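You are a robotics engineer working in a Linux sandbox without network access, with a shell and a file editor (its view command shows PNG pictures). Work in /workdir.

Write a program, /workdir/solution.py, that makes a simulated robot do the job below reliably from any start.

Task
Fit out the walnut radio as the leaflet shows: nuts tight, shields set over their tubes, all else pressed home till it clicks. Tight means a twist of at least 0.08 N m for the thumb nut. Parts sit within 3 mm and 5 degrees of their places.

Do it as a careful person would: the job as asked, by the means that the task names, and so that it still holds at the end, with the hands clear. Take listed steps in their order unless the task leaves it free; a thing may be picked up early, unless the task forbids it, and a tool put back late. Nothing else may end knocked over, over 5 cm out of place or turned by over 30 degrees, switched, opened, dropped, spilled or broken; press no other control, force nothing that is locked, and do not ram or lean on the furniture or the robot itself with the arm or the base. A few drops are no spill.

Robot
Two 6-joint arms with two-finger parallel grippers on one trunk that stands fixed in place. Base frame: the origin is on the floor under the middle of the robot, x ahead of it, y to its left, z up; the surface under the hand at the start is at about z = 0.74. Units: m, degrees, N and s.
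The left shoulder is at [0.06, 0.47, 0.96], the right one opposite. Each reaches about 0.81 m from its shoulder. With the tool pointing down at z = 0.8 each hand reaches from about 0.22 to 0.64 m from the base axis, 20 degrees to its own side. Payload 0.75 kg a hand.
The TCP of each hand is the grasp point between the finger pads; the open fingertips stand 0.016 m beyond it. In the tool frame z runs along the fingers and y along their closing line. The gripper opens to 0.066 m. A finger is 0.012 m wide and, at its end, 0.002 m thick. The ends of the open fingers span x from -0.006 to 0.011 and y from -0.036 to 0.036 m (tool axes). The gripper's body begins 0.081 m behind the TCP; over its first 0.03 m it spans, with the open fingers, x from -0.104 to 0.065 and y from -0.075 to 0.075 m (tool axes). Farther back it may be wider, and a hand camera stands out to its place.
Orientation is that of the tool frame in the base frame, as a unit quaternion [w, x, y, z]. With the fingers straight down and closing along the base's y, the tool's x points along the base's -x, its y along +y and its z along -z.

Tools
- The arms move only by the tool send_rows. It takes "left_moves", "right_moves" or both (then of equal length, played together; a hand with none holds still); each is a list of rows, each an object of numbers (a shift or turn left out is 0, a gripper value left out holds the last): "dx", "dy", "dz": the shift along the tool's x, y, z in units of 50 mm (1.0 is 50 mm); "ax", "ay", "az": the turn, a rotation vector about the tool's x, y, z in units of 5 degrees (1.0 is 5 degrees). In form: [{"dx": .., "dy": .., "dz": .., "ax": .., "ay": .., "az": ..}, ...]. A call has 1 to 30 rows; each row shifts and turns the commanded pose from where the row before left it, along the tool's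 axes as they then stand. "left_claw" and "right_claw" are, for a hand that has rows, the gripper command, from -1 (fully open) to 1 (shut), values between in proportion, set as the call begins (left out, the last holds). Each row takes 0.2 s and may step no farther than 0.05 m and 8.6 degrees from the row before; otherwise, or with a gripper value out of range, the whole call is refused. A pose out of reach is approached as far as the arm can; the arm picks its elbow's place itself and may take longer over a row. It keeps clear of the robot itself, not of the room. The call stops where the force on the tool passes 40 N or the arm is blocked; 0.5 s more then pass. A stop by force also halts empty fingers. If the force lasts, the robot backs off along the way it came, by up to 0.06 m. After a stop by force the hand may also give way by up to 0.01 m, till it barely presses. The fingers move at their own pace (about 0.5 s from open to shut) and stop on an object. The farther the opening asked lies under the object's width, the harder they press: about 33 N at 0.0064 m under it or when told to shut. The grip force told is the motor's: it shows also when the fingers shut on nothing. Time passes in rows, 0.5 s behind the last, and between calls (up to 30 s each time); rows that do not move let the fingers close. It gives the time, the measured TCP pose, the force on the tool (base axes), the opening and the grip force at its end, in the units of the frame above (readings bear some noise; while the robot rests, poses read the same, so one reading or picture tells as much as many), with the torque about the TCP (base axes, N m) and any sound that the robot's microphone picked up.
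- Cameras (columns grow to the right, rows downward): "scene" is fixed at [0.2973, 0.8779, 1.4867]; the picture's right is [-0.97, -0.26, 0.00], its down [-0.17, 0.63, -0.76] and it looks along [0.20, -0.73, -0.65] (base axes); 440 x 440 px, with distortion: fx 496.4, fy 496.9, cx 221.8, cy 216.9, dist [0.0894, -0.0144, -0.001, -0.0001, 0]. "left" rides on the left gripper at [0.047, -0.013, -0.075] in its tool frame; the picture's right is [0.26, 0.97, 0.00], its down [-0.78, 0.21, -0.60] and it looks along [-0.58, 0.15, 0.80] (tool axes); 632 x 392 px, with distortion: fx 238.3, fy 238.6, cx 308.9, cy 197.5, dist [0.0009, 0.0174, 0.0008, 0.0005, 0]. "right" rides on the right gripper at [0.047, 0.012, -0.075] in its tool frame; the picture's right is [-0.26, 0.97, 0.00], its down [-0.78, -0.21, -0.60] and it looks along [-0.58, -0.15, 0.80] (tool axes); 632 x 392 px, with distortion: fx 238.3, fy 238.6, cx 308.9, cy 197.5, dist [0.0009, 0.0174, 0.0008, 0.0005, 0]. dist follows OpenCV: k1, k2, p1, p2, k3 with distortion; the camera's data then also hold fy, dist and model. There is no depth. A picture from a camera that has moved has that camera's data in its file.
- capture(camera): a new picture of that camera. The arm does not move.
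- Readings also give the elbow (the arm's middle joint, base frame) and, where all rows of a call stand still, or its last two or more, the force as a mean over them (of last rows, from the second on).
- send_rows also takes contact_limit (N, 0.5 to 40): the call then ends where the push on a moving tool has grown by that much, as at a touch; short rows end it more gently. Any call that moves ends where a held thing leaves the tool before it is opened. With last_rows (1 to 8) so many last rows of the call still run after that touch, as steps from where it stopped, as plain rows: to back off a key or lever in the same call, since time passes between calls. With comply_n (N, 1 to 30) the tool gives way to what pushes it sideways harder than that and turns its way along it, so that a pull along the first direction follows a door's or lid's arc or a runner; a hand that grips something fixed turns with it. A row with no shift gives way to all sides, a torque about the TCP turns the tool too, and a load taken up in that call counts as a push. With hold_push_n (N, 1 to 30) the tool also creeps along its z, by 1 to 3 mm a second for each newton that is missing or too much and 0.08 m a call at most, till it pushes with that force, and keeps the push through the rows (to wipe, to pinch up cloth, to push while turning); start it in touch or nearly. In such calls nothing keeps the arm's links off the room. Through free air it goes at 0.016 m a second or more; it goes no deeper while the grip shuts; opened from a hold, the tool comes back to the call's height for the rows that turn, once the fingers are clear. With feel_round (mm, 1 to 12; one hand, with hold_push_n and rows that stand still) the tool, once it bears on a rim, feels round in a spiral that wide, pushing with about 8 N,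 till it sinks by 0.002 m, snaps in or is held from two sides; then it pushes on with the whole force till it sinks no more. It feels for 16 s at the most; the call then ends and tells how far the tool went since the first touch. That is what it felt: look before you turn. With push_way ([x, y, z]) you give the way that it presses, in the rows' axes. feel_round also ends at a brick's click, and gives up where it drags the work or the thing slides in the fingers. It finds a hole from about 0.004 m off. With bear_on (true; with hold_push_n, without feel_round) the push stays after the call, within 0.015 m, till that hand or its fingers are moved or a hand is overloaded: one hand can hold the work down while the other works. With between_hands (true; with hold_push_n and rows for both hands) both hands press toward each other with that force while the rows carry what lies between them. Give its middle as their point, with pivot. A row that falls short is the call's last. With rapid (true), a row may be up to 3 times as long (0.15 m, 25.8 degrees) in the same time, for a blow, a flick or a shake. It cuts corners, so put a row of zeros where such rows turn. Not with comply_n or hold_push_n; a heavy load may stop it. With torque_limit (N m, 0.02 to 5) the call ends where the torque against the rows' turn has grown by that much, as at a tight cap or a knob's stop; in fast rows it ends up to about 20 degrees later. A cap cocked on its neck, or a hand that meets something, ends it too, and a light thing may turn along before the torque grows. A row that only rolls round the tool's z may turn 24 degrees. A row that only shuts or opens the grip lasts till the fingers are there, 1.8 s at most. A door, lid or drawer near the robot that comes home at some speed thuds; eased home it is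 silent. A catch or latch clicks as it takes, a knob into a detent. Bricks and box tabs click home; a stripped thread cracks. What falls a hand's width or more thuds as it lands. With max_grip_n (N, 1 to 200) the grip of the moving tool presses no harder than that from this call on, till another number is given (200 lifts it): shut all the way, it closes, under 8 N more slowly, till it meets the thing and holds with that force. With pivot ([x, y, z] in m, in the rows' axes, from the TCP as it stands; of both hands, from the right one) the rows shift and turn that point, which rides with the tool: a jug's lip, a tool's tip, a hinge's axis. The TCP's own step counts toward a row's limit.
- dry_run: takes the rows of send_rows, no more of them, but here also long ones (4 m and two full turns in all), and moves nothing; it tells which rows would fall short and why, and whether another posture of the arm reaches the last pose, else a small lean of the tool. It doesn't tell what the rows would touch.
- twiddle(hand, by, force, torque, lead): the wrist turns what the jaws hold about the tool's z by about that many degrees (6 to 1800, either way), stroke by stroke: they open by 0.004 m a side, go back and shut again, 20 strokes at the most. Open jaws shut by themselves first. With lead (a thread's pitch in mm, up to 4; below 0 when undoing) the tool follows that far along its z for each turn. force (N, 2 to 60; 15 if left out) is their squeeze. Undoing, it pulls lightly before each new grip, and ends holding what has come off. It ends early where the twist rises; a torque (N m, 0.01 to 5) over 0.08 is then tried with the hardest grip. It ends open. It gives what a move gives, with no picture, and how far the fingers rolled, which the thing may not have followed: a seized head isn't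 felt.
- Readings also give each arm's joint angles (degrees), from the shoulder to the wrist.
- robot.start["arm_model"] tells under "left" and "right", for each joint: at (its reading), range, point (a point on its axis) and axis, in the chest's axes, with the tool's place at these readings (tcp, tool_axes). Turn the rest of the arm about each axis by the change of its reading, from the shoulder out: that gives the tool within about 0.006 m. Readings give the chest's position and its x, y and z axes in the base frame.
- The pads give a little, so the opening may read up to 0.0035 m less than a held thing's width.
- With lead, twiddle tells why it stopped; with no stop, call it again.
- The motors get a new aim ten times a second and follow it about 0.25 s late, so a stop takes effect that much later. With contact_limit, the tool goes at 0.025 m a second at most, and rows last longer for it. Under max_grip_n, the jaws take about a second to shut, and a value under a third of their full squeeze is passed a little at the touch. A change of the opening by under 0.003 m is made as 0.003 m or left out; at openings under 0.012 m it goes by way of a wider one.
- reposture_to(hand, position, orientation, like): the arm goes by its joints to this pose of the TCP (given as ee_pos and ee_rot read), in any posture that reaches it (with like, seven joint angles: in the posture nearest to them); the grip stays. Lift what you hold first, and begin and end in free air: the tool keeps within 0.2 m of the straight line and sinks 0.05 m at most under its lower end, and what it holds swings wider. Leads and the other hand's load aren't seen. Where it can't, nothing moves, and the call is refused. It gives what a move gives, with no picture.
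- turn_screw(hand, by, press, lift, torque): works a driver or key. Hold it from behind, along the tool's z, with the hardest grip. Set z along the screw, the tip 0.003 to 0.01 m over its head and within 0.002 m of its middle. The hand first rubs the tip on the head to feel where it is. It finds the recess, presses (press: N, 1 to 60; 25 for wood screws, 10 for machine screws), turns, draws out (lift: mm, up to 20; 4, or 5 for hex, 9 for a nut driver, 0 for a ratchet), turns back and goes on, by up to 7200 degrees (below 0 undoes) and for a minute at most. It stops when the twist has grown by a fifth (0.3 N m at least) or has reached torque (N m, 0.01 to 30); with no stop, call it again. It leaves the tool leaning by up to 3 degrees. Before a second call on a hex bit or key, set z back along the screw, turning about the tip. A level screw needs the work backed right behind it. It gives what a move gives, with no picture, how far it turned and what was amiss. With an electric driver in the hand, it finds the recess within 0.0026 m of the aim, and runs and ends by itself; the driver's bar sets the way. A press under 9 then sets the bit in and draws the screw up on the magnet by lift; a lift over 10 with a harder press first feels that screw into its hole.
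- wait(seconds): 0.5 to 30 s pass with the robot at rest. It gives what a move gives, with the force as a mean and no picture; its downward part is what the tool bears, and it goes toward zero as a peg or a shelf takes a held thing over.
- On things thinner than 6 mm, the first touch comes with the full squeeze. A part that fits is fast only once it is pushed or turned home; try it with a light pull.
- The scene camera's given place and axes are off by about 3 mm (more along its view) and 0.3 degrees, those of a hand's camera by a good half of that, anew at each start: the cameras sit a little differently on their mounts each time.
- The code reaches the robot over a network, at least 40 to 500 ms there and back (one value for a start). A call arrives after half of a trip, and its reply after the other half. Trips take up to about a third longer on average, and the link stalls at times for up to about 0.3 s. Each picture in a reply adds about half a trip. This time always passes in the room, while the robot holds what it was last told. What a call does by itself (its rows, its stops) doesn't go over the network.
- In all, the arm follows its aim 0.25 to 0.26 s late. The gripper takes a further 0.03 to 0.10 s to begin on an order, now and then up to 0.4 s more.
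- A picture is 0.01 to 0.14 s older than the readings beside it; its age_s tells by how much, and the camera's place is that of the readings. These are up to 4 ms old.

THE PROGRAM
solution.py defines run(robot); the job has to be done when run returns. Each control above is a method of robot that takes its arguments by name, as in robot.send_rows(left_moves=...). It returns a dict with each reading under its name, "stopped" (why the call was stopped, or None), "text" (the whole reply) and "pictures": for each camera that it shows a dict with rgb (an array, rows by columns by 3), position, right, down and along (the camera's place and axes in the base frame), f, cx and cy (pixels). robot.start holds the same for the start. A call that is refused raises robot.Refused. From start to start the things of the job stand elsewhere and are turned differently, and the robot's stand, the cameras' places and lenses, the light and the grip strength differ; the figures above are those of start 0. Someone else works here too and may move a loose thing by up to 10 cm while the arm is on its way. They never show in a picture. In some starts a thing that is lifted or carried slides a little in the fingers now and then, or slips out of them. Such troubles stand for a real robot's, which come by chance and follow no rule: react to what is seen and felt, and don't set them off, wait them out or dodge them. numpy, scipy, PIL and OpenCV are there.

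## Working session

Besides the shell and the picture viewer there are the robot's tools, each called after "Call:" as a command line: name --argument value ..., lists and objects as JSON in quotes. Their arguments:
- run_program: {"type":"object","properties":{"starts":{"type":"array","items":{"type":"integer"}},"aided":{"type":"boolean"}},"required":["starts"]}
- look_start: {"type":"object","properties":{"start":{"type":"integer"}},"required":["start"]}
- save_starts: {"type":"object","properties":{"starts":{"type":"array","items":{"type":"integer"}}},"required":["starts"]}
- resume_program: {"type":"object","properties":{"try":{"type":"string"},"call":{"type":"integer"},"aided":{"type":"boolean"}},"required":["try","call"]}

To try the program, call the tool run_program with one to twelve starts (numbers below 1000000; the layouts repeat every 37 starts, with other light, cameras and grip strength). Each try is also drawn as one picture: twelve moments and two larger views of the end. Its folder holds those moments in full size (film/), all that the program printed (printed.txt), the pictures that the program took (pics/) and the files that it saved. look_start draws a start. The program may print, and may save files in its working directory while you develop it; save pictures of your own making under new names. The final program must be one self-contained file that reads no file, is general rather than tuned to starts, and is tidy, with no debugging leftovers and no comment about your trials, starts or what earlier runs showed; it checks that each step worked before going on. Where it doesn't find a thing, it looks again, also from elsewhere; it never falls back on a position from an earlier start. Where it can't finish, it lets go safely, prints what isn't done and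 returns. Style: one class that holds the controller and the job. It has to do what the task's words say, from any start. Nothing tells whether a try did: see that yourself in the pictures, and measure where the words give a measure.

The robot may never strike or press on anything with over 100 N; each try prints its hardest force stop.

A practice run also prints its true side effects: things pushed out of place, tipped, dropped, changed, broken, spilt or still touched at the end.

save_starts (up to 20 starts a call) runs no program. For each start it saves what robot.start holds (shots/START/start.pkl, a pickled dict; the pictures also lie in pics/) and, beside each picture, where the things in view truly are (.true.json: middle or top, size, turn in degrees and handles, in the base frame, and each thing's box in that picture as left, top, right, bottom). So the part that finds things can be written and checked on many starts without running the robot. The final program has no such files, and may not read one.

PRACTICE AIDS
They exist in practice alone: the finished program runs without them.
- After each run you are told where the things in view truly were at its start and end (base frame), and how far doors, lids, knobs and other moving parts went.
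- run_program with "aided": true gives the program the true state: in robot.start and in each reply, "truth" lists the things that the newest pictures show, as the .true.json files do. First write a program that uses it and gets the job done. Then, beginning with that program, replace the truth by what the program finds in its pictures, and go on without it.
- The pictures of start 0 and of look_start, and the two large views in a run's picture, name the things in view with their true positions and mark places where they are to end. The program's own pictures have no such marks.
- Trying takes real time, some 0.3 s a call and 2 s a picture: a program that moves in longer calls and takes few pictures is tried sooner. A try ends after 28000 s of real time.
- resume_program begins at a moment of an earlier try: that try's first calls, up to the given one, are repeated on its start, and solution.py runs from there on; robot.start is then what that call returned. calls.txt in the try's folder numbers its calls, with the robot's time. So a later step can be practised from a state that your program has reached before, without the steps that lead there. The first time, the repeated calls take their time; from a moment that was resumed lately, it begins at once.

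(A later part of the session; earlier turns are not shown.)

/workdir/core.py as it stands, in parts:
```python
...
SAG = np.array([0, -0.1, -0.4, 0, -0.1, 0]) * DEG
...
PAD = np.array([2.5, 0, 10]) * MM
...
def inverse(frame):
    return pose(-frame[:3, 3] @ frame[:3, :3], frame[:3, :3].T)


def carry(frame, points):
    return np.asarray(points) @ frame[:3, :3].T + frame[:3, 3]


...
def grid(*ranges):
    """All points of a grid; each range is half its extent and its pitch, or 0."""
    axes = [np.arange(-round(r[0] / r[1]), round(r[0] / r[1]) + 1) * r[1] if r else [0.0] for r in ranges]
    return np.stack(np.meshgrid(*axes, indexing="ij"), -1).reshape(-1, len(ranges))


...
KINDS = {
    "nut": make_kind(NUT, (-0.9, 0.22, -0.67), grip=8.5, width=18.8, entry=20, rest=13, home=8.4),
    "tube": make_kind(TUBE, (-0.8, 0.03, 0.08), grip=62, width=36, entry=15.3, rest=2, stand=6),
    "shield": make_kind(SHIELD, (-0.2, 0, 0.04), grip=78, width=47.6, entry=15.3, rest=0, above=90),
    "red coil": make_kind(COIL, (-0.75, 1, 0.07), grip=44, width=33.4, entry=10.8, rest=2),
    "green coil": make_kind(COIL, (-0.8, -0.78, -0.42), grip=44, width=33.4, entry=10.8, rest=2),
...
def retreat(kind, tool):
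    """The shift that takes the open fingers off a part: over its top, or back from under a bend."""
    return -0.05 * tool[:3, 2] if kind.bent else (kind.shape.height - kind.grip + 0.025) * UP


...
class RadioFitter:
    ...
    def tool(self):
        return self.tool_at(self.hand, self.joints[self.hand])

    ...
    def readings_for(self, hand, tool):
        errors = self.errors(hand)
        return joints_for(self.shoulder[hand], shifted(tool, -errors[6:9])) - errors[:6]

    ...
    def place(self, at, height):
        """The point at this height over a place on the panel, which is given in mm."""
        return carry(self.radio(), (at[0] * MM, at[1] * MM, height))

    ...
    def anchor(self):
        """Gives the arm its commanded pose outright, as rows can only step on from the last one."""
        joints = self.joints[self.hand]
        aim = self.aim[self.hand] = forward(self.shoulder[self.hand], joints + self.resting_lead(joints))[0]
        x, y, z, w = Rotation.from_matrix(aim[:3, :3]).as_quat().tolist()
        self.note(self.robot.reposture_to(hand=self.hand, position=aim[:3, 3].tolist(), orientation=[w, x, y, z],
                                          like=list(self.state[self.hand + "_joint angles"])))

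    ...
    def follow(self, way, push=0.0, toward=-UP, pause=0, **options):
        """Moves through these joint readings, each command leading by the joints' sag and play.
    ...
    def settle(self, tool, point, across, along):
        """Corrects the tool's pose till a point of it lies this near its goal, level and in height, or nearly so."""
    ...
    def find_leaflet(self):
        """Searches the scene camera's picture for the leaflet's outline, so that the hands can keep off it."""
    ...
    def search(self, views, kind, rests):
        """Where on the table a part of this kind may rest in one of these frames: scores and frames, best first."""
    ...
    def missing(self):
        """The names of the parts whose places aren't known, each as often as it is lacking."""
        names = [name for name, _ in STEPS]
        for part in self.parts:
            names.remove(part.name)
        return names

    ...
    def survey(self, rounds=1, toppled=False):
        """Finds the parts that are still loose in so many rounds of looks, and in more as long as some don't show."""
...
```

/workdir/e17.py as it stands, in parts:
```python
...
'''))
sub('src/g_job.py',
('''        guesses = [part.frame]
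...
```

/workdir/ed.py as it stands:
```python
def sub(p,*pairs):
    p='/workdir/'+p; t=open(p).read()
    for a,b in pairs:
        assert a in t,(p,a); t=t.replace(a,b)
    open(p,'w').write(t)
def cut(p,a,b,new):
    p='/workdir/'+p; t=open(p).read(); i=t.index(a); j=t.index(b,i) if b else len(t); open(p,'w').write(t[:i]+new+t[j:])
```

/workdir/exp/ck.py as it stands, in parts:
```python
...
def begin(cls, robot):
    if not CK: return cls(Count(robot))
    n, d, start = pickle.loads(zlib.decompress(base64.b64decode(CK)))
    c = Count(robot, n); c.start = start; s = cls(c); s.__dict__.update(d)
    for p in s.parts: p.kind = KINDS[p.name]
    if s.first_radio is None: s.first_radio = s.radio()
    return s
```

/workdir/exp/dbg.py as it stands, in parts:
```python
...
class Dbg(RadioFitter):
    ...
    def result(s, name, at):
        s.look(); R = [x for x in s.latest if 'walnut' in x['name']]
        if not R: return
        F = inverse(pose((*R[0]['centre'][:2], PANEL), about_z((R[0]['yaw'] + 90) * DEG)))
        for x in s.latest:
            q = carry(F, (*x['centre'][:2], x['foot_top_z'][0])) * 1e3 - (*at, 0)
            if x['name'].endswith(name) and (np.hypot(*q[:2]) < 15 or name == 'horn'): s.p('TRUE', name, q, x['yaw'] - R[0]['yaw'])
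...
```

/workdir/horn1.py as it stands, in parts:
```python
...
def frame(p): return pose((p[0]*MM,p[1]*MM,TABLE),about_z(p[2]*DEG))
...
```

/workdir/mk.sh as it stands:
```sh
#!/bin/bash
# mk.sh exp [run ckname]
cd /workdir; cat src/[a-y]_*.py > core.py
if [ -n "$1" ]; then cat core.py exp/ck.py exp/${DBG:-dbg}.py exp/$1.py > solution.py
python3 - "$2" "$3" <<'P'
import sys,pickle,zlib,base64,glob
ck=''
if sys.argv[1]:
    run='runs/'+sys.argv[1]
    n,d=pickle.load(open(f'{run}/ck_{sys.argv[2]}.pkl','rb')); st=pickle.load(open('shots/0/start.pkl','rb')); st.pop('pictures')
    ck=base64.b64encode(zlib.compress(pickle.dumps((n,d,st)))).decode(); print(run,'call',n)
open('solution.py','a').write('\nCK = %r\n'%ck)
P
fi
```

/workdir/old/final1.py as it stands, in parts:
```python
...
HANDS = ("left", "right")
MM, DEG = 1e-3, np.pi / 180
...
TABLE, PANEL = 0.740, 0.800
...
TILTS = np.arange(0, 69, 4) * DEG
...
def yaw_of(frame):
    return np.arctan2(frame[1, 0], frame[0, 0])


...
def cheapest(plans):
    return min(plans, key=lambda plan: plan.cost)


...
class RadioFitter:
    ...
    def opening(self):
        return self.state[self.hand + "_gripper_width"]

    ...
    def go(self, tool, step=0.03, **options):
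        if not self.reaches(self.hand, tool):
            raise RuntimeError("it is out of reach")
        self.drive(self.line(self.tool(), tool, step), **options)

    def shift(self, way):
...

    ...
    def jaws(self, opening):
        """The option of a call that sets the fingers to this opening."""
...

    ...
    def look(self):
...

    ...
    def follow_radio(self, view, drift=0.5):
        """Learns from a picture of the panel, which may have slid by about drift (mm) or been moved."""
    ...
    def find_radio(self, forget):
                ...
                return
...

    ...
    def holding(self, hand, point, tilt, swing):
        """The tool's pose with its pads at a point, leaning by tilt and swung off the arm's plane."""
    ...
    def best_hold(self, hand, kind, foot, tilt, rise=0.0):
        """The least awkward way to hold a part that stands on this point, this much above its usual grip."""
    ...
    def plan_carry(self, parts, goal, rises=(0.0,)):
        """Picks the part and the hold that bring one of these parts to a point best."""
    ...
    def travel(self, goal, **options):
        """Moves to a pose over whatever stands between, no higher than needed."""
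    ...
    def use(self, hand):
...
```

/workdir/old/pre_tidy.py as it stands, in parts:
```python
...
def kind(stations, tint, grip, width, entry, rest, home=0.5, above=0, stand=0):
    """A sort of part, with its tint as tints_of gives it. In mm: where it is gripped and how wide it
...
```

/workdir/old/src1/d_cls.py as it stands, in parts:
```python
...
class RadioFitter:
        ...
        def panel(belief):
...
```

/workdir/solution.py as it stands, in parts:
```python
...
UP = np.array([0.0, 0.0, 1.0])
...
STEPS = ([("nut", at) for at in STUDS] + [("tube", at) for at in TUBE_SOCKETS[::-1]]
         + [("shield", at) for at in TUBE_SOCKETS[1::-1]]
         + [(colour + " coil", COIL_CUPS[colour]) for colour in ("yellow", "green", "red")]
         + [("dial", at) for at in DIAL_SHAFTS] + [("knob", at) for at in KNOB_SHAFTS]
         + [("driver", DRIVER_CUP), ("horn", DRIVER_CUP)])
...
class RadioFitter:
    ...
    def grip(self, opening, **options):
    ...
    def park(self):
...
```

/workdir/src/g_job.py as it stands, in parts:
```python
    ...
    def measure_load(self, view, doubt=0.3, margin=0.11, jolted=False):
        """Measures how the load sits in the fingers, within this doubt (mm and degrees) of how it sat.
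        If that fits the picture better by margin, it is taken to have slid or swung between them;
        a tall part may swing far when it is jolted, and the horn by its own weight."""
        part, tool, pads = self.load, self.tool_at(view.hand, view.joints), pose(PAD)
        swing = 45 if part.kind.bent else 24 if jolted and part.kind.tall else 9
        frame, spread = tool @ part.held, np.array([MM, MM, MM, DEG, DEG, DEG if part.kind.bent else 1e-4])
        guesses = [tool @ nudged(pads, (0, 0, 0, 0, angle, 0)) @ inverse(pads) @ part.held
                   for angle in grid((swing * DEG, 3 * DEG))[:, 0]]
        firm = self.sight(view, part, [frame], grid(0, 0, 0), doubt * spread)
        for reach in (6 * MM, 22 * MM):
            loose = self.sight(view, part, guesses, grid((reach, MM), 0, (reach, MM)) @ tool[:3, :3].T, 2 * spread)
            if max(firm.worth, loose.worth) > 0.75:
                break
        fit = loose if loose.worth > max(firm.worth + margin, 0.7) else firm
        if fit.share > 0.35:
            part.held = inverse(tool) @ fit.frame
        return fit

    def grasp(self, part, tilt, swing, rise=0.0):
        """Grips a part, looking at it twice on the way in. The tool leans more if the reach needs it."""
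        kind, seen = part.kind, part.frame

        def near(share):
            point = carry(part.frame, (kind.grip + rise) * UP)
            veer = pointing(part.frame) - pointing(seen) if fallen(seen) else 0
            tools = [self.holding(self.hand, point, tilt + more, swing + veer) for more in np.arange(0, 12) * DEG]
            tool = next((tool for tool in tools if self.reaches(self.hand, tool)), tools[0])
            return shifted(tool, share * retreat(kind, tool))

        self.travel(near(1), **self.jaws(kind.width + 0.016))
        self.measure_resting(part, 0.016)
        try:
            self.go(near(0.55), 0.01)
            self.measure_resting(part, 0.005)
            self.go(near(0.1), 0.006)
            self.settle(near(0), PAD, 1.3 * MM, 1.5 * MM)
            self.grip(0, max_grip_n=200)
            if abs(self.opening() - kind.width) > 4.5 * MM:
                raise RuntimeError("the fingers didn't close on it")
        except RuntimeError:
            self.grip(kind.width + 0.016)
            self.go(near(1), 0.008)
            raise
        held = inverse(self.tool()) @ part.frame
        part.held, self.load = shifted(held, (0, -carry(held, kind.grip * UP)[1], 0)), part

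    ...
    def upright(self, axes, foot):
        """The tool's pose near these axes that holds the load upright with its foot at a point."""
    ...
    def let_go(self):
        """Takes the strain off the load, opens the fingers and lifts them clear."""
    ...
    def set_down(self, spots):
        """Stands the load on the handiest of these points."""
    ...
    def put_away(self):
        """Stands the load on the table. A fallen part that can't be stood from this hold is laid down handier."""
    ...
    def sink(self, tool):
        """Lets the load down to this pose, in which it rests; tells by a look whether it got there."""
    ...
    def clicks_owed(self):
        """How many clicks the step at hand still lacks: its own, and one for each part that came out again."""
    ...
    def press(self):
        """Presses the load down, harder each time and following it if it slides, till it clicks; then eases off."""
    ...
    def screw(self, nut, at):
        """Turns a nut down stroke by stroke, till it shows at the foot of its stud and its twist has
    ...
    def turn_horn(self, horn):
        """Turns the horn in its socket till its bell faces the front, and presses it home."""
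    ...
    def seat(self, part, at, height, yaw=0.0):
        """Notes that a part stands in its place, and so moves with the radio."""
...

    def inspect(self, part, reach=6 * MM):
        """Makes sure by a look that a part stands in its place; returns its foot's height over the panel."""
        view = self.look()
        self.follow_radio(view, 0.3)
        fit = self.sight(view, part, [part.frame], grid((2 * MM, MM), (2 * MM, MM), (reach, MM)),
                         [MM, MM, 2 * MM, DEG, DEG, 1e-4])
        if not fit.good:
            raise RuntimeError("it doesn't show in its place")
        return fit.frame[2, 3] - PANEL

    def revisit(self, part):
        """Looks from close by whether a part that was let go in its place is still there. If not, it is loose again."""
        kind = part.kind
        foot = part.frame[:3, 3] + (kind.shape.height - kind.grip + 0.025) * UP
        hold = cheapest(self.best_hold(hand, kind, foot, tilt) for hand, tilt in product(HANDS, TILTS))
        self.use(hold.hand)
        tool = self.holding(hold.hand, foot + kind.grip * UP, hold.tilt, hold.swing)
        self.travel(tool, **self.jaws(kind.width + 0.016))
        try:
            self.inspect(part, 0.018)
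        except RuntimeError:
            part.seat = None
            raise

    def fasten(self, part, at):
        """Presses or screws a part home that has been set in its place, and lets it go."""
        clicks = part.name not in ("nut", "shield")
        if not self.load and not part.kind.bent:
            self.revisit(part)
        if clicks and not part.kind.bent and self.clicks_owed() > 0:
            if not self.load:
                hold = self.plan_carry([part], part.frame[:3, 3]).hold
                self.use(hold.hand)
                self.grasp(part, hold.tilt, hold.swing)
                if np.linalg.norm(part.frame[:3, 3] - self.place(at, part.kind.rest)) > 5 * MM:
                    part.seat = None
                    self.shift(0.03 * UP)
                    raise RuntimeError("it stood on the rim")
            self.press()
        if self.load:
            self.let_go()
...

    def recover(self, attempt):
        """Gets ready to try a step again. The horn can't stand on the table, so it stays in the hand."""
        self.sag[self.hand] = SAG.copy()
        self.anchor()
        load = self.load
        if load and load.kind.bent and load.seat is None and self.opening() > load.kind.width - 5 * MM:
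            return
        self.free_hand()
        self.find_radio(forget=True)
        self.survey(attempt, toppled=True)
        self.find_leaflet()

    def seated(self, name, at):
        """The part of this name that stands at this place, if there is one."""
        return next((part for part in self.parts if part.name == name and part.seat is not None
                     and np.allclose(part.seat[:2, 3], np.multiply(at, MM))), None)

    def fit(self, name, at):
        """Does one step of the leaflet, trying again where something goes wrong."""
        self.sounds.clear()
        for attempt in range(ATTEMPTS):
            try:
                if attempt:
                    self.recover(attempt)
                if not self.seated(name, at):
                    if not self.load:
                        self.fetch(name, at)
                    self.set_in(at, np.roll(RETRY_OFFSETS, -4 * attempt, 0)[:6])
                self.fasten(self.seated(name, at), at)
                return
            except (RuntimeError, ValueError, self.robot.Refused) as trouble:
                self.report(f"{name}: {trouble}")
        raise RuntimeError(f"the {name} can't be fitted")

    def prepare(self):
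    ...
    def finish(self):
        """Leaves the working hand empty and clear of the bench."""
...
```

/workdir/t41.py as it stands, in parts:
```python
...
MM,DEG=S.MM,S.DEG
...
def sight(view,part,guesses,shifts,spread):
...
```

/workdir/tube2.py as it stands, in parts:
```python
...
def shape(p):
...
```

```bash
cd /workdir && python3 - <<'E'
from ed import *
sub('src/g_job.py',
('''        firm = self.sight(view, part, [frame], grid(0, 0, 0), doubt * spread)
        for reach in (6 * MM, 22 * MM):
            loose = self.sight(view, part, guesses, grid((reach, MM), 0, (reach, MM)) @ tool[:3, :3].T, 2 * spread)
            if max(firm.worth, loose.worth) > 0.75:
                break
        fit = loose if loose.worth > max(firm.worth + margin, 0.7) else firm
''','''        fit = self.sight(view, part, [frame], grid(0, 0, 0), doubt * spread)
        for reach, least in ((6 * MM, 0.7), (22 * MM, 0.9)):
            loose = self.sight(view, part, guesses, grid((reach, MM), 0, (reach, MM)) @ tool[:3, :3].T, 2 * spread)
            over_foot = carry(inverse(loose.frame) @ tool, PAD)[2] > 0
            if over_foot and loose.worth > max(fit.worth + margin, least):
                fit = loose
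            if max(fit.worth, loose.worth) > 0.75:
                break
'''),
('''        If that fits the picture better by margin, it is taken to have slid or swung between them;
        a tall part may swing far when it is jolted, and the horn by its own weight."""''',
'''        If that fits the picture better by margin, it is taken to have slid or swung between them; a long
        slide has to show clearly. A tall part may swing far when it is jolted, and the horn by its own weight."""'''),
('''    def recover(self, attempt):
        """Gets ready to try a step again. The horn can't stand on the table, so it stays in the hand."""
        self.sag[self.hand] = SAG.copy()
        self.anchor()
        load = self.load
''','''    def look_in_place(self, name, at):
        """Looks whether a part that isn't on the table has slipped from the fingers into its place."""
        part = Record(name=name, kind=KINDS[name])
        self.seat(part, at, part.kind.rest)
        self.parts.append(part)
        try:
            self.revisit(part)
        except RuntimeError:
            self.parts.pop()

    def recover(self, name, at, attempt):
        """Gets ready to try a step again. A load that has clicked is home, and isn't lifted again.
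        The horn can't stand on the table, so it stays in the hand."""
        self.sag[self.hand] = SAG.copy()
        self.anchor()
        load = self.load
        if load and load.name == name and self.clicks_owed() < 1:
            self.seat(load, at, load.kind.home)
'''),
('''        self.survey(attempt, toppled=True)
        self.find_leaflet()
''','''        self.survey(attempt, toppled=True)
        self.find_leaflet()
        if name in self.missing() and not self.seated(name, at) and not KINDS[name].bent:
            self.look_in_place(name, at)
'''),
('self.recover(attempt)','self.recover(name, at, attempt)'))
E
cat src/*.py > /tmp/s.py; python3 t41.py /tmp/s.py | tail -14; cat exp/ck.py; ls exp; awk 'length>120' /tmp/s.py
```

```text
  held [12.5 -0.1 24. ]
  panel 0.9202453987730062
628
   n 1 1 worth 0.68 score 0.36 share 0.71 exp 82 [12.6 -0.1 24. ]
   n 7 169 worth 0.69 score 0.36 share 0.74 exp 82 [12.7 -0.1 23.7]
   n 7 2025 worth 0.80 score 0.44 share 0.65 exp 57 [-7.7 -1.  10. ]
  held [12.6 -0.1 24. ]
  panel 0.9190751445086706
630
   n 1 1 worth 0.69 score 0.36 share 0.70 exp 81 [12.6 -0.1 24.1]
   n 7 169 worth 0.70 score 0.37 share 0.67 exp 81 [12.6 -0.1 24.2]
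   n 7 2025 worth 0.80 score 0.46 share 0.64 exp 55 [-8.5 -1.2  3.4]
  held [12.6 -0.1 24.1]
  panel 0.8433734939759037

import pickle, base64, time, zlib
class Count:
    def __init__(s, robot, n=0): s.r, s.calls = robot, n; s.start = robot.start; s.Refused = robot.Refused
    def __getattr__(s, name):
        f = getattr(s.r, name)
        def g(**k):
            s.calls += 1; return f(**k)
        return g
def checkpoint(s, name):
    d = {k: v for k, v in s.__dict__.items() if k not in ('robot', 'log', 'latest', 'panel_edges', 'cups', 'shapes', 'views')}
    d['state'] = {k: v for k, v in s.state.items() if k != 'pictures'}
    pickle.dump((s.robot.calls, d), open('ck_%s.pkl' % name, 'wb'))
def begin(cls, robot):
    if not CK: return cls(Count(robot))
    n, d, start = pickle.loads(zlib.decompress(base64.b64decode(CK)))
    c = Count(robot, n); c.start = start; s = cls(c); s.__dict__.update(d)
    for p in s.parts: p.kind = KINDS[p.name]
    if s.first_radio is None: s.first_radio = s.radio()
    return s
ck.py
dbg.py
dbg_old.py
e1.py
e10.py
e11.py
e12.py
e13.py
e2.py
e3.py
e4.py
e5.py
e6.py
e7.py
e8.py
e9.py
f1.py
f2.py
f3.py
k.py
k1.py
kin.py
lib0.py
lib1.py
probe.py
```

```bash
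cd /workdir && python3 - <<'E'
from ed import *
sub('src/g_job.py',
('''        if load and load.name == name and self.clicks_owed() < 1:
            self.seat(load, at, load.kind.home)
''','''        if load and self.clicks_owed() < 1:
            if np.linalg.norm(carry(self.tool(), PAD) - self.place(at, load.kind.home + load.kind.grip)) < 0.012:
                self.seat(load, at, load.kind.home)
'''))
E
cat > exp/f4.py <<'E'
class X(Dbg):
    trick = None
    def lower(s, axes, at, offset):
        t, s.trick = s.trick, None
        if t == 'slip':
            super().lower(axes, at, offset); s.grip(s.load.kind.width + 0.01); raise RuntimeError('test slip')
        if t == 'click':
            super().lower(axes, at, offset); s.sink(s.upright(axes, s.place(at, s.load.kind.rest))); s.press(); raise RuntimeError('test click')
        return super().lower(axes, at, offset)
    def empty(s, name, at):
        s.look_in_place(name, at); s.b('EMPTY', name, 'PHANTOM' if s.seated(name, at) else 'ok')
        s.parts = [p for p in s.parts if p is not s.seated(name, at)]
def run(robot):
    s = begin(X, robot)
    try:
        s.prepare()
        for k in (0, 2, 5, 8, 9, 10, 12, 13, 14, 16): s.empty(*STEPS[k])
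        for k, t in ((12, 'click'), (14, 'slip'), (5, 'slip'), (7, 'slip'), (13, 'slip')):
            s.at = STEPS[k][1]
            if k == 7: s.empty(*STEPS[7])
            s.trick = t; s.fit(*STEPS[k]); s.b('FITTED', STEPS[k][0]); s.result(*STEPS[k])
        s.park()
    except RuntimeError as e: s.b('GAVE UP', e)
    print(';'.join(s.brief))
E
./mk.sh f4; tail -5 solution.py
```

```text
        s.park()
    except RuntimeError as e: s.b('GAVE UP', e)
    print(';'.join(s.brief))

CK = ''
```

Call:
run_program --starts '[21,8]' --aided true

```text
start 21: the program ran to its end; ended at 2552 s after 1010 calls; force stops 0; side effects: wireless shield0 is still touched; picture: runs/048_start21/film.png
truly, at the start (base frame, m): walnut radio middle [0.554, 0.035, 0.78], turned -92.0 degrees; tube shield middle [0.724, 0.264, 0.79], turned -64.0 degrees; tube shield middle [0.648, 0.374, 0.79], turned -98.0 degrees; thumb nut middle [0.522, -0.278, 0.747], turned -85.0 degrees; thumb nut middle [0.437, -0.339, 0.747], turned -83.0 degrees; radio tube middle [0.465, 0.345, 0.791], turned -82.0 degrees; radio tube middle [0.534, 0.355, 0.791], turned -82.0 degrees; radio tube middle [0.475, 0.275, 0.791], turned -82.0 degrees; radio tube middle [0.544, 0.285, 0.791], turned -82.0 degrees; red coil middle [0.729, 0.437, 0.771], turned -61.0 degrees; green coil middle [0.463, 0.479, 0.771], turned -115.0 degrees; yellow coil middle [0.555, 0.481, 0.771], turned -89.0 degrees; tuning dial middle [0.366, -0.156, 0.752], turned -109.0 degrees; tuning dial middle [0.384, -0.26, 0.752], turned -70.0 degrees; small knob middle [0.487, -0.207, 0.752], turned -86.0 degrees; small knob middle [0.531, -0.218, 0.752], turned -89.0 degrees
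truly, at the end (base frame, m): walnut radio middle [0.554, 0.035, 0.78], turned -92.0 degrees; tube shield middle [0.628, 0.138, 0.946], turned -33.0 degrees; tube shield middle [0.623, 0.156, 0.85], turned -110.0 degrees; thumb nut middle [0.522, -0.278, 0.747], turned -85.0 degrees; thumb nut middle [0.437, -0.339, 0.747], turned -83.0 degrees; tuning dial middle [0.489, 0.078, 0.813], turned -118.0 degrees; tuning dial middle [0.384, -0.26, 0.752], turned -70.0 degrees; small knob middle [0.484, -0.072, 0.813], turned -72.0 degrees; small knob middle [0.531, -0.218, 0.752], turned -89.0 degrees; horn driver middle [0.62, -0.175, 0.763], turned -90.0 degrees; horn middle [0.628, -0.312, 0.84], turned -7.0 degrees; leaflet middle [0.83, -0.03, 0.873], turned -88.0 degrees; tube block middle [0.504, 0.315, 0.748], turned -82.0 degrees
survey v11-22 17 49s;EMPTY nut ok;EMPTY tube ok;EMPTY tube ok;EMPTY yellow coil ok;EMPTY green coil ok;EMPTY red coil ok;EMPTY dial PHANTOM;EMPTY knob ok;EMPTY knob ok;EMPTY horn ok;TROUBLE 102 dial: test click;survey v41-52 17 43s;FITTED dial;TROUBLE 162 knob: test slip;survey v63-96 16 292s;FITTED knob;TROUBLE 279 tube: test slip;survey v110-143 16 547s;FITTED tube;EMPTY shield ok;TROUBLE 400 shield: test slip;survey v159-182 17 457s;RIGHT shield inf;slid v189 shield -2,-8,8;TROUBLE 477 shield: something is in the way;set down shield;slid v190 shield -14,-2,23;survey v192-215 17 296s;RIGHT shield inf;TROUBLE 561 shield: something is in the way;set down shield;survey v225-258 17 468s;RIGHT shield 7.2;set down shield;RIGHT shield inf;slid v269 shield -5,-2,20;TROUBLE 687 shield: something is in the way;set down shield;slid v270 shield -24,-6,14;survey v272-305 17 389s;RIGHT shield inf;slid v312 shield -1,-3,15;TROUBLE 794 shield: something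 is in the way;set down shield;slid v313 shield -24,-3,19;survey v315-348 17 570s;RIGHT shield inf;slid v355 shield -1,-3,15;TROUBLE 901 shield: something is in the way;set down shield;slid v356 shield -20,-1,21;survey v358-391 17 562s;RIGHT shield inf;TROUBLE 1010 shield: something is in the way;GAVE UP the shield can't be fitted

start 8: the program ran to its end; ended at 1779 s after 637 calls; force stops 0; side effects: none; picture: runs/048_start8/film.png
truly, at the start (base frame, m): walnut radio middle [0.483, 0.037, 0.78], turned -94.0 degrees; tube shield middle [0.611, 0.271, 0.79], turned -95.0 degrees; tube shield middle [0.617, 0.362, 0.79], turned -92.0 degrees; thumb nut middle [0.579, -0.297, 0.747], turned -92.0 degrees; thumb nut middle [0.469, -0.346, 0.747], turned -103.0 degrees; radio tube middle [0.429, 0.325, 0.791], turned -91.0 degrees; radio tube middle [0.499, 0.323, 0.791], turned -91.0 degrees; radio tube middle [0.427, 0.255, 0.791], turned -91.0 degrees; radio tube middle [0.497, 0.253, 0.791], turned -91.0 degrees; red coil middle [0.628, 0.434, 0.771], turned -124.0 degrees; green coil middle [0.406, 0.389, 0.771], turned -77.0 degrees; yellow coil middle [0.472, 0.436, 0.771], turned -93.0 degrees; tuning dial middle [0.464, -0.183, 0.752], turned -110.0 degrees; tuning dial middle [0.376, -0.281, 0.752], turned -122.0 degrees; small knob middle [0.55, -0.173, 0.752], turned -101.0 degrees; small knob middle [0.532, -0.228, 0.752], turned -94.0 degrees
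truly, at the end (base frame, m): walnut radio middle [0.483, 0.037, 0.78], turned -94.0 degrees; tube shield middle [0.611, 0.271, 0.79], turned -95.0 degrees; tube shield middle [0.556, 0.155, 0.85], turned -110.0 degrees; thumb nut middle [0.579, -0.297, 0.747], turned -92.0 degrees; thumb nut middle [0.469, -0.346, 0.747], turned -103.0 degrees; radio tube middle [0.428, 0.325, 0.791], turned -91.0 degrees; radio tube middle [0.427, 0.255, 0.791], turned -91.0 degrees; radio tube middle [0.497, 0.254, 0.791], turned -91.0 degrees; red coil middle [0.628, 0.434, 0.771], turned -124.0 degrees; green coil middle [0.406, 0.389, 0.771], turned -77.0 degrees; yellow coil middle [0.472, 0.436, 0.771], turned -93.0 degrees; tuning dial middle [0.42, 0.081, 0.813], turned -134.0 degrees; tuning dial middle [0.376, -0.281, 0.752], turned -122.0 degrees; small knob middle [0.415, -0.004, 0.813], turned -109.0 degrees; small knob middle [0.411, -0.068, 0.813], turned -56.0 degrees; horn driver middle [0.615, -0.222, 0.763], turned -102.0 degrees
survey v14-25 17 50s;EMPTY nut ok;EMPTY tube ok;EMPTY tube ok;EMPTY yellow coil ok;EMPTY green coil ok;EMPTY red coil PHANTOM;EMPTY dial PHANTOM;EMPTY knob ok;EMPTY knob ok;EMPTY horn ok;TROUBLE 106 dial: test click;survey v44-55 17 45s;FITTED dial;TROUBLE 146 knob: it isn't where it was seen;survey v61-72 17 55s;TROUBLE 197 knob: test slip;survey v80-113 16 233s;FITTED knob;TROUBLE 314 tube: test slip;survey v127-160 16 561s;FITTED tube;EMPTY shield ok;slid v171 shield 1,4,0;TROUBLE 434 shield: test slip;survey v176-209 16 890s;FITTED shield;TROUBLE 541 knob: test slip;survey v221-254 16 328s;FITTED knob
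```

```bash
cd /workdir && for r in 048_start21 048_start8; do grep -B3 "EMPTY" runs/$r/log.txt | grep -E " v[0-9]+ [a-z ]+ +w"; done; python3 - <<'E'
import glob,re,collections,numpy as np
D=collections.defaultdict(list)
for f in sorted(glob.glob('/workdir/runs/0[34][0-9]_*/log.txt')):
    if not '036'<=f.split('/')[3][:3]<='044': continue
    L=open(f).read().split('\n')
    for a,b in zip(L,L[1:]):
        if 'INSPECT' in b:
            m=re.search(r'v(\d+) (.*?) +w([\d.-]+) sc([\d.-]+) sh([\d.]+)',a)
            if m: D[m[2]].append((float(m[3]),float(m[4])+float(m[5])))
for k,v in D.items(): v=np.array(v); print(k,len(v),'worth',np.percentile(v[:,0],[0,2,10,50]).round(2),'sum',np.percentile(v[:,1],[0,2,10,50]).round(2))
E
grep -A12 "test slip" runs/048_start21/log.txt | tail -14; grep " fallen" runs/048_start21/log.txt
```

```text
  54  v23 nut  w0.34 sc0.20 sh0.28 d[  0.    3.1 -17.7] lean[-0.3  0.2]
  56  v24 tube  w0.21 sc0.03 sh0.38 d[ 1.3  2.  13.3] lean[0.2 0.3]
  59  v25 tube  w0.20 sc0.09 sh0.22 d[-0.1  1.8 19.2] lean[0.  0.5]
  61  v26 yellow coil  w0.30 sc0.20 sh0.21 d[ 2.9 -0.1 -2.3] lean[ 0.9 -1.4]
  63  v27 green coil  w0.37 sc0.28 sh0.24 d[-0.3  1.8  8.1] lean[-0.4  0.2]
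  65  v28 red coil  w0.37 sc0.27 sh0.26 d[-0.8 -0.4 14.2] lean[-0.8 -0.6]
  67  v29 dial  w0.69 sc0.41 sh0.47 d[-3.8  1.8  3.1] lean[-0.4  0.5]
  70  v30 knob  w0.33 sc0.20 sh0.27 d[ -1.2   0.4 -18.8] lean[0. 0.]
  72  v31 knob  w0.41 sc0.27 sh0.25 d[ -0.2  -0.8 -16.6] lean[-0.1 -0.2]
  74  v32 horn  w0.21 sc0.01 sh0.39 d[-1.6 -0.2  2.2] lean[-0.6  0. ] yaw 2.4
 377  v150 shield  w0.32 sc0.15 sh0.33 d[-4.1  2.2 15.9] lean[0.5 0.4]
  60  v26 nut  w0.31 sc0.21 sh0.22 d[ -2.8   2.  -14.7] lean[-0.1 -0.2]
  62  v27 tube  w0.34 sc0.19 sh0.29 d[ 1.9  0.5 -6.7] lean[-1.4 -0.3]
  65  v28 tube  w0.37 sc0.27 sh0.23 d[ -1.6   1.1 -16. ] lean[-1.4  0.2]
  68  v29 yellow coil  w0.38 sc0.25 sh0.26 d[ 2.  -0.1  4.2] lean[ 0.9 -1.9]
  71  v30 green coil  w0.38 sc0.27 sh0.25 d[-3.7  2.4 20.5] lean[-0.6 -0.5]
  73  v31 red coil  w0.65 sc0.53 sh0.30 d[ -1.8   3.4 -17.3] lean[-1.  -0.2]
  75  v32 dial  w0.76 sc0.46 sh0.45 d[-2.   1.   3.9] lean[ 2.2 -1.1]
  78  v33 knob  w0.36 sc0.23 sh0.24 d[  0.8  -1.1 -18.1] lean[ 0. -0.]
  80  v34 knob  w0.54 sc0.36 sh0.30 d[-3.1 -2.2 -6.3] lean[-0.3 -0. ]
  82  v35 horn  w0.17 sc0.03 sh0.27 d[ 1.7 -1.9  4.4] lean[0.6 0.4] yaw 4.0
 411  v167 shield  w0.27 sc0.17 sh0.26 d[  1.5   0.2 -18.3] lean[-0.  -0.2]
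nut 964 worth [1.06 1.09 1.14 1.2 ] sum [1.35 1.43 1.49 1.57]
tube 225 worth [0.75 0.78 0.82 0.92] sum [1.03 1.08 1.15 1.25]
shield 111 worth [0.79 1.03 1.09 1.2 ] sum [1.13 1.42 1.47 1.56]
yellow coil 55 worth [1.   1.04 1.1  1.19] sum [1.29 1.31 1.4  1.52]
green coil 55 worth [1.02 1.03 1.1  1.17] sum [1.37 1.43 1.48 1.54]
red coil 55 worth [0.94 1.01 1.05 1.14] sum [1.31 1.34 1.39 1.48]
dial 110 worth [0.57 0.6  0.64 0.75] sum [0.81 0.85 0.93 1.05]
knob 110 worth [0.86 0.87 0.93 1.03] sum [1.22 1.27 1.35 1.46]
driver 55 worth [0.88 0.9  0.96 1.03] sum [1.18 1.19 1.27 1.36]
horn 51 worth [0.72 0.77 0.8  0.91] sum [1.03 1.04 1.09 1.22]
--
 400 ## TROUBLE 400 shield: test slip
 401  anchor [-0.5  0.2 -1. ] [0 0 0 0 0 0]
 403  panel v158 True 0.87 n440 tool shift [0.2 0.6 0. ]
 428  search dial 0.35(0.384,-0.260) 0.14(0.777,-0.188) 0.14(0.633,-0.170) 0.14(0.489,0.271) 0.13(0.468,0.346) 0.13(0.771,-0.110)
 428  search driver 0.32(0.621,-0.182) 0.16(0.516,-0.224) 0.15(0.738,0.100) 0.14(0.723,0.262) 0.13(0.480,0.268) 0.13(0.435,-0.335)
 428  search green coil 0.48(0.459,0.481)
 428  search horn 0.28(0.633,-0.272) 0.12(0.771,-0.257)
 428  search knob 0.45(0.531,-0.224) 0.19(0.537,0.286) 0.13(0.645,-0.305)
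 428  search nut 0.54(0.519,-0.281) 0.49(0.432,-0.341)
 428  search red coil 0.50(0.732,0.439)
 428  search shield 0.45(0.720,0.265) 0.14(0.618,-0.185) 0.14(0.495,0.454) 0.13(0.771,-0.275) 0.13(0.381,-0.263) 0.13(0.513,0.391)
 428  search tube 0.38(0.534,0.352) 0.38(0.462,0.343) 0.35(0.474,0.274) 0.17(0.765,-0.191) 0.16(0.597,-0.143) 0.15(0.480,-0.131)
 428  search yellow coil 0.53(0.552,0.481)
 307  fallen 120(0.693,0.088,-80) 56(0.531,0.271,20) 28(0.696,0.136,100) 20(0.693,0.088,100) -22(0.696,0.136,-80) -29(0.699,-0.017,100)
 332  fallen 80(0.693,0.115,-80) 64(0.693,0.073,-80) 64(0.699,-0.071,-100) 39(0.696,0.040,-80) 37(0.693,0.115,100) 4(0.693,0.073,100)
 353  fallen 103(0.696,0.076,-80) 64(0.699,-0.071,-100) 44(0.696,0.076,100) 39(0.696,0.040,-80) 12(0.696,0.136,-80) 1(0.696,0.136,100)
 428  fallen 12(0.681,-0.065,80) 0(0.726,0.124,80) 0(0.726,0.124,-100) -46(0.684,-0.179,80) -82(0.681,0.016,-80) -95(0.684,-0.035,-80)
 453  fallen 306(0.603,-0.266,-100) 155(0.603,-0.266,80) 33(0.552,-0.197,80) 0(0.708,0.028,60) 0(0.708,0.028,-120) -15(0.786,-0.275,180)
 537  fallen 320(0.600,-0.266,-100) 105(0.600,-0.266,80) 103(0.681,-0.023,80) 60(0.681,0.064,100) 51(0.762,-0.296,-80) -5(0.762,-0.296,100)
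 642  fallen 392(0.342,-0.071,100) 247(0.342,-0.071,-80) 234(0.603,-0.269,-100) 139(0.603,-0.269,80) 89(0.681,-0.020,80) 34(0.765,-0.299,-80)
 769  fallen 295(0.603,-0.266,-100) 180(0.603,-0.266,80) 46(0.678,-0.068,80) 36(0.726,-0.305,-100) 28(0.759,-0.299,-80) 28(0.726,-0.305,80)
 876  fallen 275(0.603,-0.266,-100) 248(0.603,-0.266,80) 52(0.765,-0.296,100) 43(0.678,-0.050,80) 15(0.765,-0.296,-80) 2(0.684,0.049,80)
 983  fallen 306(0.603,-0.269,-100) 180(0.603,-0.269,80) 85(0.684,0.049,80) 14(0.768,-0.296,-80) -7(0.732,-0.302,60) -30(0.732,-0.302,-120)
```

```bash
cd /workdir && python3 - <<'E'
import glob,re,collections,numpy as np
D=collections.defaultdict(list)
for f in sorted(glob.glob('/workdir/runs/0[34][0-9]_*/log.txt')):
    if not '036'<=f.split('/')[3][:3]<='048': continue
    for l in open(f):
        m=re.search(r'INSPECT (.*) ([\d.-]+)$',l)
        if m: D[m[1]].append(float(m[2]))
for k,v in D.items(): print(k,len(v),np.percentile(v,[0,2,10,50,90,98,100]).round(1))
E
```

```text
nut 964 [ 7.4  7.8  8.1  9.6 12.5 13.3 13.7]
tube 231 [-3.4 -2.6 -1.5  0.   0.7  1.   1.5]
shield 114 [-0.8 -0.3  0.1  0.4  0.9  1.   1.1]
yellow coil 55 [-0.2  0.   0.2  0.6  1.   1.3  1.4]
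green coil 55 [0.  0.1 0.2 0.5 0.7 0.8 1. ]
red coil 56 [-15.3  -0.1   0.    0.2   0.4   0.5   0.7]
dial 116 [-0.5 -0.2  0.1  0.8  1.8  4.4  6.4]
knob 119 [-0.4  0.   0.2  0.8  1.3  1.7  2.4]
driver 55 [0.1 0.1 0.2 0.7 1.3 2.  2.2]
horn 51 [23.2 23.8 25.3 26.7 28.5 29.4 30. ]
```

```bash
cd /workdir && python3 - <<'E'
from ed import *
import re
s=open('src/g_job.py').read()
a=s.index('    def inspect(self, part'); b=s.index('    def seated(self, name, at)')
new='''    def inspect(self, part, reach=6 * MM):
        """Makes sure by a look that a part stands in its place; returns its foot's height over the panel."""
        view = self.look()
        self.follow_radio(view, 0.3)
        fit = self.sight(view, part, [part.frame], grid((2 * MM, MM), (2 * MM, MM), (reach, MM)),
                         [MM, MM, 2 * MM, DEG, DEG, 1e-4])
        height = fit.frame[2, 3] - PANEL
        if not fit.good or height < -8 * MM:
            raise RuntimeError("it doesn't show in its place")
        return height

    def revisit(self, part):
        """Inspects a part from close by that was let go in its place. If it isn't there, it is loose again."""
        kind = part.kind
        foot = part.frame[:3, 3] + (kind.shape.height - kind.grip + 0.025) * UP
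        hold = cheapest(self.best_hold(hand, kind, foot, tilt) for hand, tilt in product(HANDS, TILTS))
        self.use(hold.hand)
        tool = self.holding(hold.hand, foot + kind.grip * UP, hold.tilt, hold.swing)
        self.travel(tool, **self.jaws(kind.width + 0.016))
        try:
            return self.inspect(part, 0.018)
        except RuntimeError:
            part.seat = None
            raise

    def retake(self, part, at):
        """Grips a part again that was let go at its place, and lifts it off if it stands on the rim."""
        hold = self.plan_carry([part], part.frame[:3, 3]).hold
        self.use(hold.hand)
        self.grasp(part, hold.tilt, hold.swing)
        if np.linalg.norm(part.frame[:3, 3] - self.place(at, part.kind.rest)) > 5 * MM:
            part.seat = None
            self.shift((part.kind.above + 0.015) * UP)
            raise RuntimeError("it stood on the rim")

    def fasten(self, part, at):
        """Presses or screws a part home that has been set in its place, and lets it go."""
        clicks = part.name not in ("nut", "shield")
        pressing = clicks and not part.kind.bent and self.clicks_owed() > 0
        if not self.load and not part.kind.bent:
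            high = self.revisit(part) > part.kind.rest + 5 * MM
            if pressing or (high and not clicks):
                self.retake(part, at)
        if pressing:
            self.press()
        if self.load:
            self.let_go()
        if part.name == "nut":
            self.screw(part, at)
        if part.kind.bent:
            self.turn_horn(part)
        if clicks and self.clicks_owed() > 0:
            raise RuntimeError("it didn't click")
        self.seat(part, at, part.kind.home, yaw_of(part.frame))
        self.inspect(part)

    # ------------------------------------------------------------ the job

    def slipped(self):
        """Whether the load has left the fingers."""
        return abs(self.opening() - self.load.kind.width) > 5 * MM

    def free_hand(self):
        """Lets go of the load in its place or on the table; the horn goes back to where it stood."""
        if self.load and self.slipped():
            self.load = None
        if self.load and self.load.seat is not None:
            self.let_go()
        elif self.load and self.load.kind.bent:
            self.set_down([self.load.frame[:3, 3]])
        elif self.load:
            self.put_away()

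    def recover(self, at, attempt):
        """Gets ready to try a step again. A load that has clicked in its place, or has slipped out over it, counts
        as set in till a look tells otherwise. The horn can't stand on the table, so it stays in the hand."""
        self.sag[self.hand] = SAG.copy()
        self.anchor()
        load = self.load
        if load and load.seat is None:
            x, y, z = carry(self.tool(), PAD) - self.place(at, load.kind.home + load.kind.grip)
            if np.hypot(x, y) < 0.012 and (self.slipped() or (z < 0.01 and self.clicks_owed() < 1)):
                self.seat(load, at, load.kind.rest)
            elif load.kind.bent and not self.slipped():
                return
        self.free_hand()
        self.find_radio(forget=True)
        self.survey(attempt, toppled=True)
        self.find_leaflet()

'''
s=s[:a]+new+s[b:]
open('src/g_job.py','w').write(s)
sub('src/g_job.py',('self.recover(name, at, attempt)','self.recover(at, attempt)'),
('''            if abs(self.opening() - kind.width) > 4.5 * MM:
''','''            if self.opening() < kind.width / 2 and not kind.bent:
                part.seat = None
            if abs(self.opening() - kind.width) > 4.5 * MM:
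'''))
E
cat src/*.py | diff old/final1.py - | head -170; cat src/*.py | awk 'length>120'
```

```text
1260,1261c1260,1261
<         If that fits the picture better by margin, it is taken to have slid or swung between them;
<         a tall part may swing far when it is jolted, and the horn by its own weight."""
---
>         If that fits the picture better by margin, it is taken to have slid or swung between them; a long
>         slide has to show clearly. A tall part may swing far when it is jolted, and the horn by its own weight."""
1267,1268c1267,1268
<         firm = self.sight(view, part, [frame], grid(0, 0, 0), doubt * spread)
<         for reach in (6 * MM, 22 * MM):
---
>         fit = self.sight(view, part, [frame], grid(0, 0, 0), doubt * spread)
>         for reach, least in ((6 * MM, 0.7), (22 * MM, 0.9)):
1270c1270,1273
<             if max(firm.worth, loose.worth) > 0.75:
---
>             over_foot = carry(inverse(loose.frame) @ tool, PAD)[2] > 0
>             if over_foot and loose.worth > max(fit.worth + margin, least):
>                 fit = loose
>             if max(fit.worth, loose.worth) > 0.75:
1272d1274
<         fit = loose if loose.worth > max(firm.worth + margin, 0.7) else firm
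1295a1298,1299
>             if self.opening() < kind.width / 2 and not kind.bent:
>                 part.seat = None
1582c1586,1587
<         if not fit.good:
---
>         height = fit.frame[2, 3] - PANEL
>         if not fit.good or height < -8 * MM:
1584c1589
<         return fit.frame[2, 3] - PANEL
---
>         return height
1587c1592
<         """Looks from close by whether a part that was let go in its place is still there. If not, it is loose again."""
---
>         """Inspects a part from close by that was let go in its place. If it isn't there, it is loose again."""
1595c1600
<             self.inspect(part, 0.018)
---
>             return self.inspect(part, 0.018)
1599a1605,1614
>     def retake(self, part, at):
>         """Grips a part again that was let go at its place, and lifts it off if it stands on the rim."""
>         hold = self.plan_carry([part], part.frame[:3, 3]).hold
>         self.use(hold.hand)
>         self.grasp(part, hold.tilt, hold.swing)
>         if np.linalg.norm(part.frame[:3, 3] - self.place(at, part.kind.rest)) > 5 * MM:
>             part.seat = None
>             self.shift((part.kind.above + 0.015) * UP)
>             raise RuntimeError("it stood on the rim")
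> 
1602a1618
>         pressing = clicks and not part.kind.bent and self.clicks_owed() > 0
1604,1613c1620,1623
<             self.revisit(part)
<         if clicks and not part.kind.bent and self.clicks_owed() > 0:
<             if not self.load:
<                 hold = self.plan_carry([part], part.frame[:3, 3]).hold
<                 self.use(hold.hand)
<                 self.grasp(part, hold.tilt, hold.swing)
<                 if np.linalg.norm(part.frame[:3, 3] - self.place(at, part.kind.rest)) > 5 * MM:
<                     part.seat = None
<                     self.shift(0.03 * UP)
<                     raise RuntimeError("it stood on the rim")
---
>             high = self.revisit(part) > part.kind.rest + 5 * MM
>             if pressing or (high and not clicks):
>                 self.retake(part, at)
>         if pressing:
1627a1638,1641
>     def slipped(self):
>         """Whether the load has left the fingers."""
>         return abs(self.opening() - self.load.kind.width) > 5 * MM
> 
1630c1644
<         if self.load and abs(self.opening() - self.load.kind.width) > 5 * MM:
---
>         if self.load and self.slipped():
1639,1640c1653,1655
<     def recover(self, attempt):
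<         """Gets ready to try a step again. The horn can't stand on the table, so it stays in the hand."""
---
>     def recover(self, at, attempt):
>         """Gets ready to try a step again. A load that has clicked in its place, or has slipped out over it, counts
>         as set in till a look tells otherwise. The horn can't stand on the table, so it stays in the hand."""
1644,1645c1659,1664
<         if load and load.kind.bent and load.seat is None and self.opening() > load.kind.width - 5 * MM:
<             return
---
>         if load and load.seat is None:
>             x, y, z = carry(self.tool(), PAD) - self.place(at, load.kind.home + load.kind.grip)
>             if np.hypot(x, y) < 0.012 and (self.slipped() or (z < 0.01 and self.clicks_owed() < 1)):
>                 self.seat(load, at, load.kind.rest)
>             elif load.kind.bent and not self.slipped():
>                 return
1662c1681
<                     self.recover(attempt)
---
>                     self.recover(at, attempt)
```

```bash
cd /workdir && python3 - <<'E'
from ed import *
sub('src/g_job.py',('return abs(self.opening() - self.load.kind.width) > 5 * MM','return self.opening() < self.load.kind.width - 5 * MM'))
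E
cat > exp/f4.py <<'E'
class X(Dbg):
    trick = None
    def lower(s, axes, at, offset):
        t, s.trick = s.trick, None
        if t in ('slip', 'rim'):
            if t == 'slip': super().lower(axes, at, offset)
            else:
                s.settle(s.upright(axes, s.place(np.add(at, (3.5, 0)), s.load.kind.entry + 2 * MM)), s.load.held[:3, 3], .7 * MM, 2 * MM)
                s.follow([s.readings_for(s.hand, s.upright(axes, s.place(np.add(at, (3.5, 0)), s.load.kind.entry - MM)))], push=.3)
            s.grip(s.load.kind.width + 0.012); s.shift(retreat(s.load.kind, s.tool()) + .008 * UP); s.grip(0); raise RuntimeError('test slip')
        if t == 'click':
            super().lower(axes, at, offset); s.sink(s.upright(axes, s.place(at, s.load.kind.rest))); s.press(); raise RuntimeError('test click')
        return super().lower(axes, at, offset)
def run(robot):
    s = begin(X, robot)
    try:
        s.prepare()
        for k, t in ((0, 'slip'), (5, 'slip'), (7, 'rim'), (10, 'slip'), (12, 'click'), (11, 'slip'), (14, 'slip')):
            s.at = STEPS[k][1]
            s.trick = t; s.fit(*STEPS[k]); s.b('FITTED', STEPS[k][0]); s.result(*STEPS[k])
    except RuntimeError as e: s.b('GAVE UP', e)
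    s.finish()
    print(';'.join(s.brief))
E
./mk.sh f4
```

```text
(no output)
```

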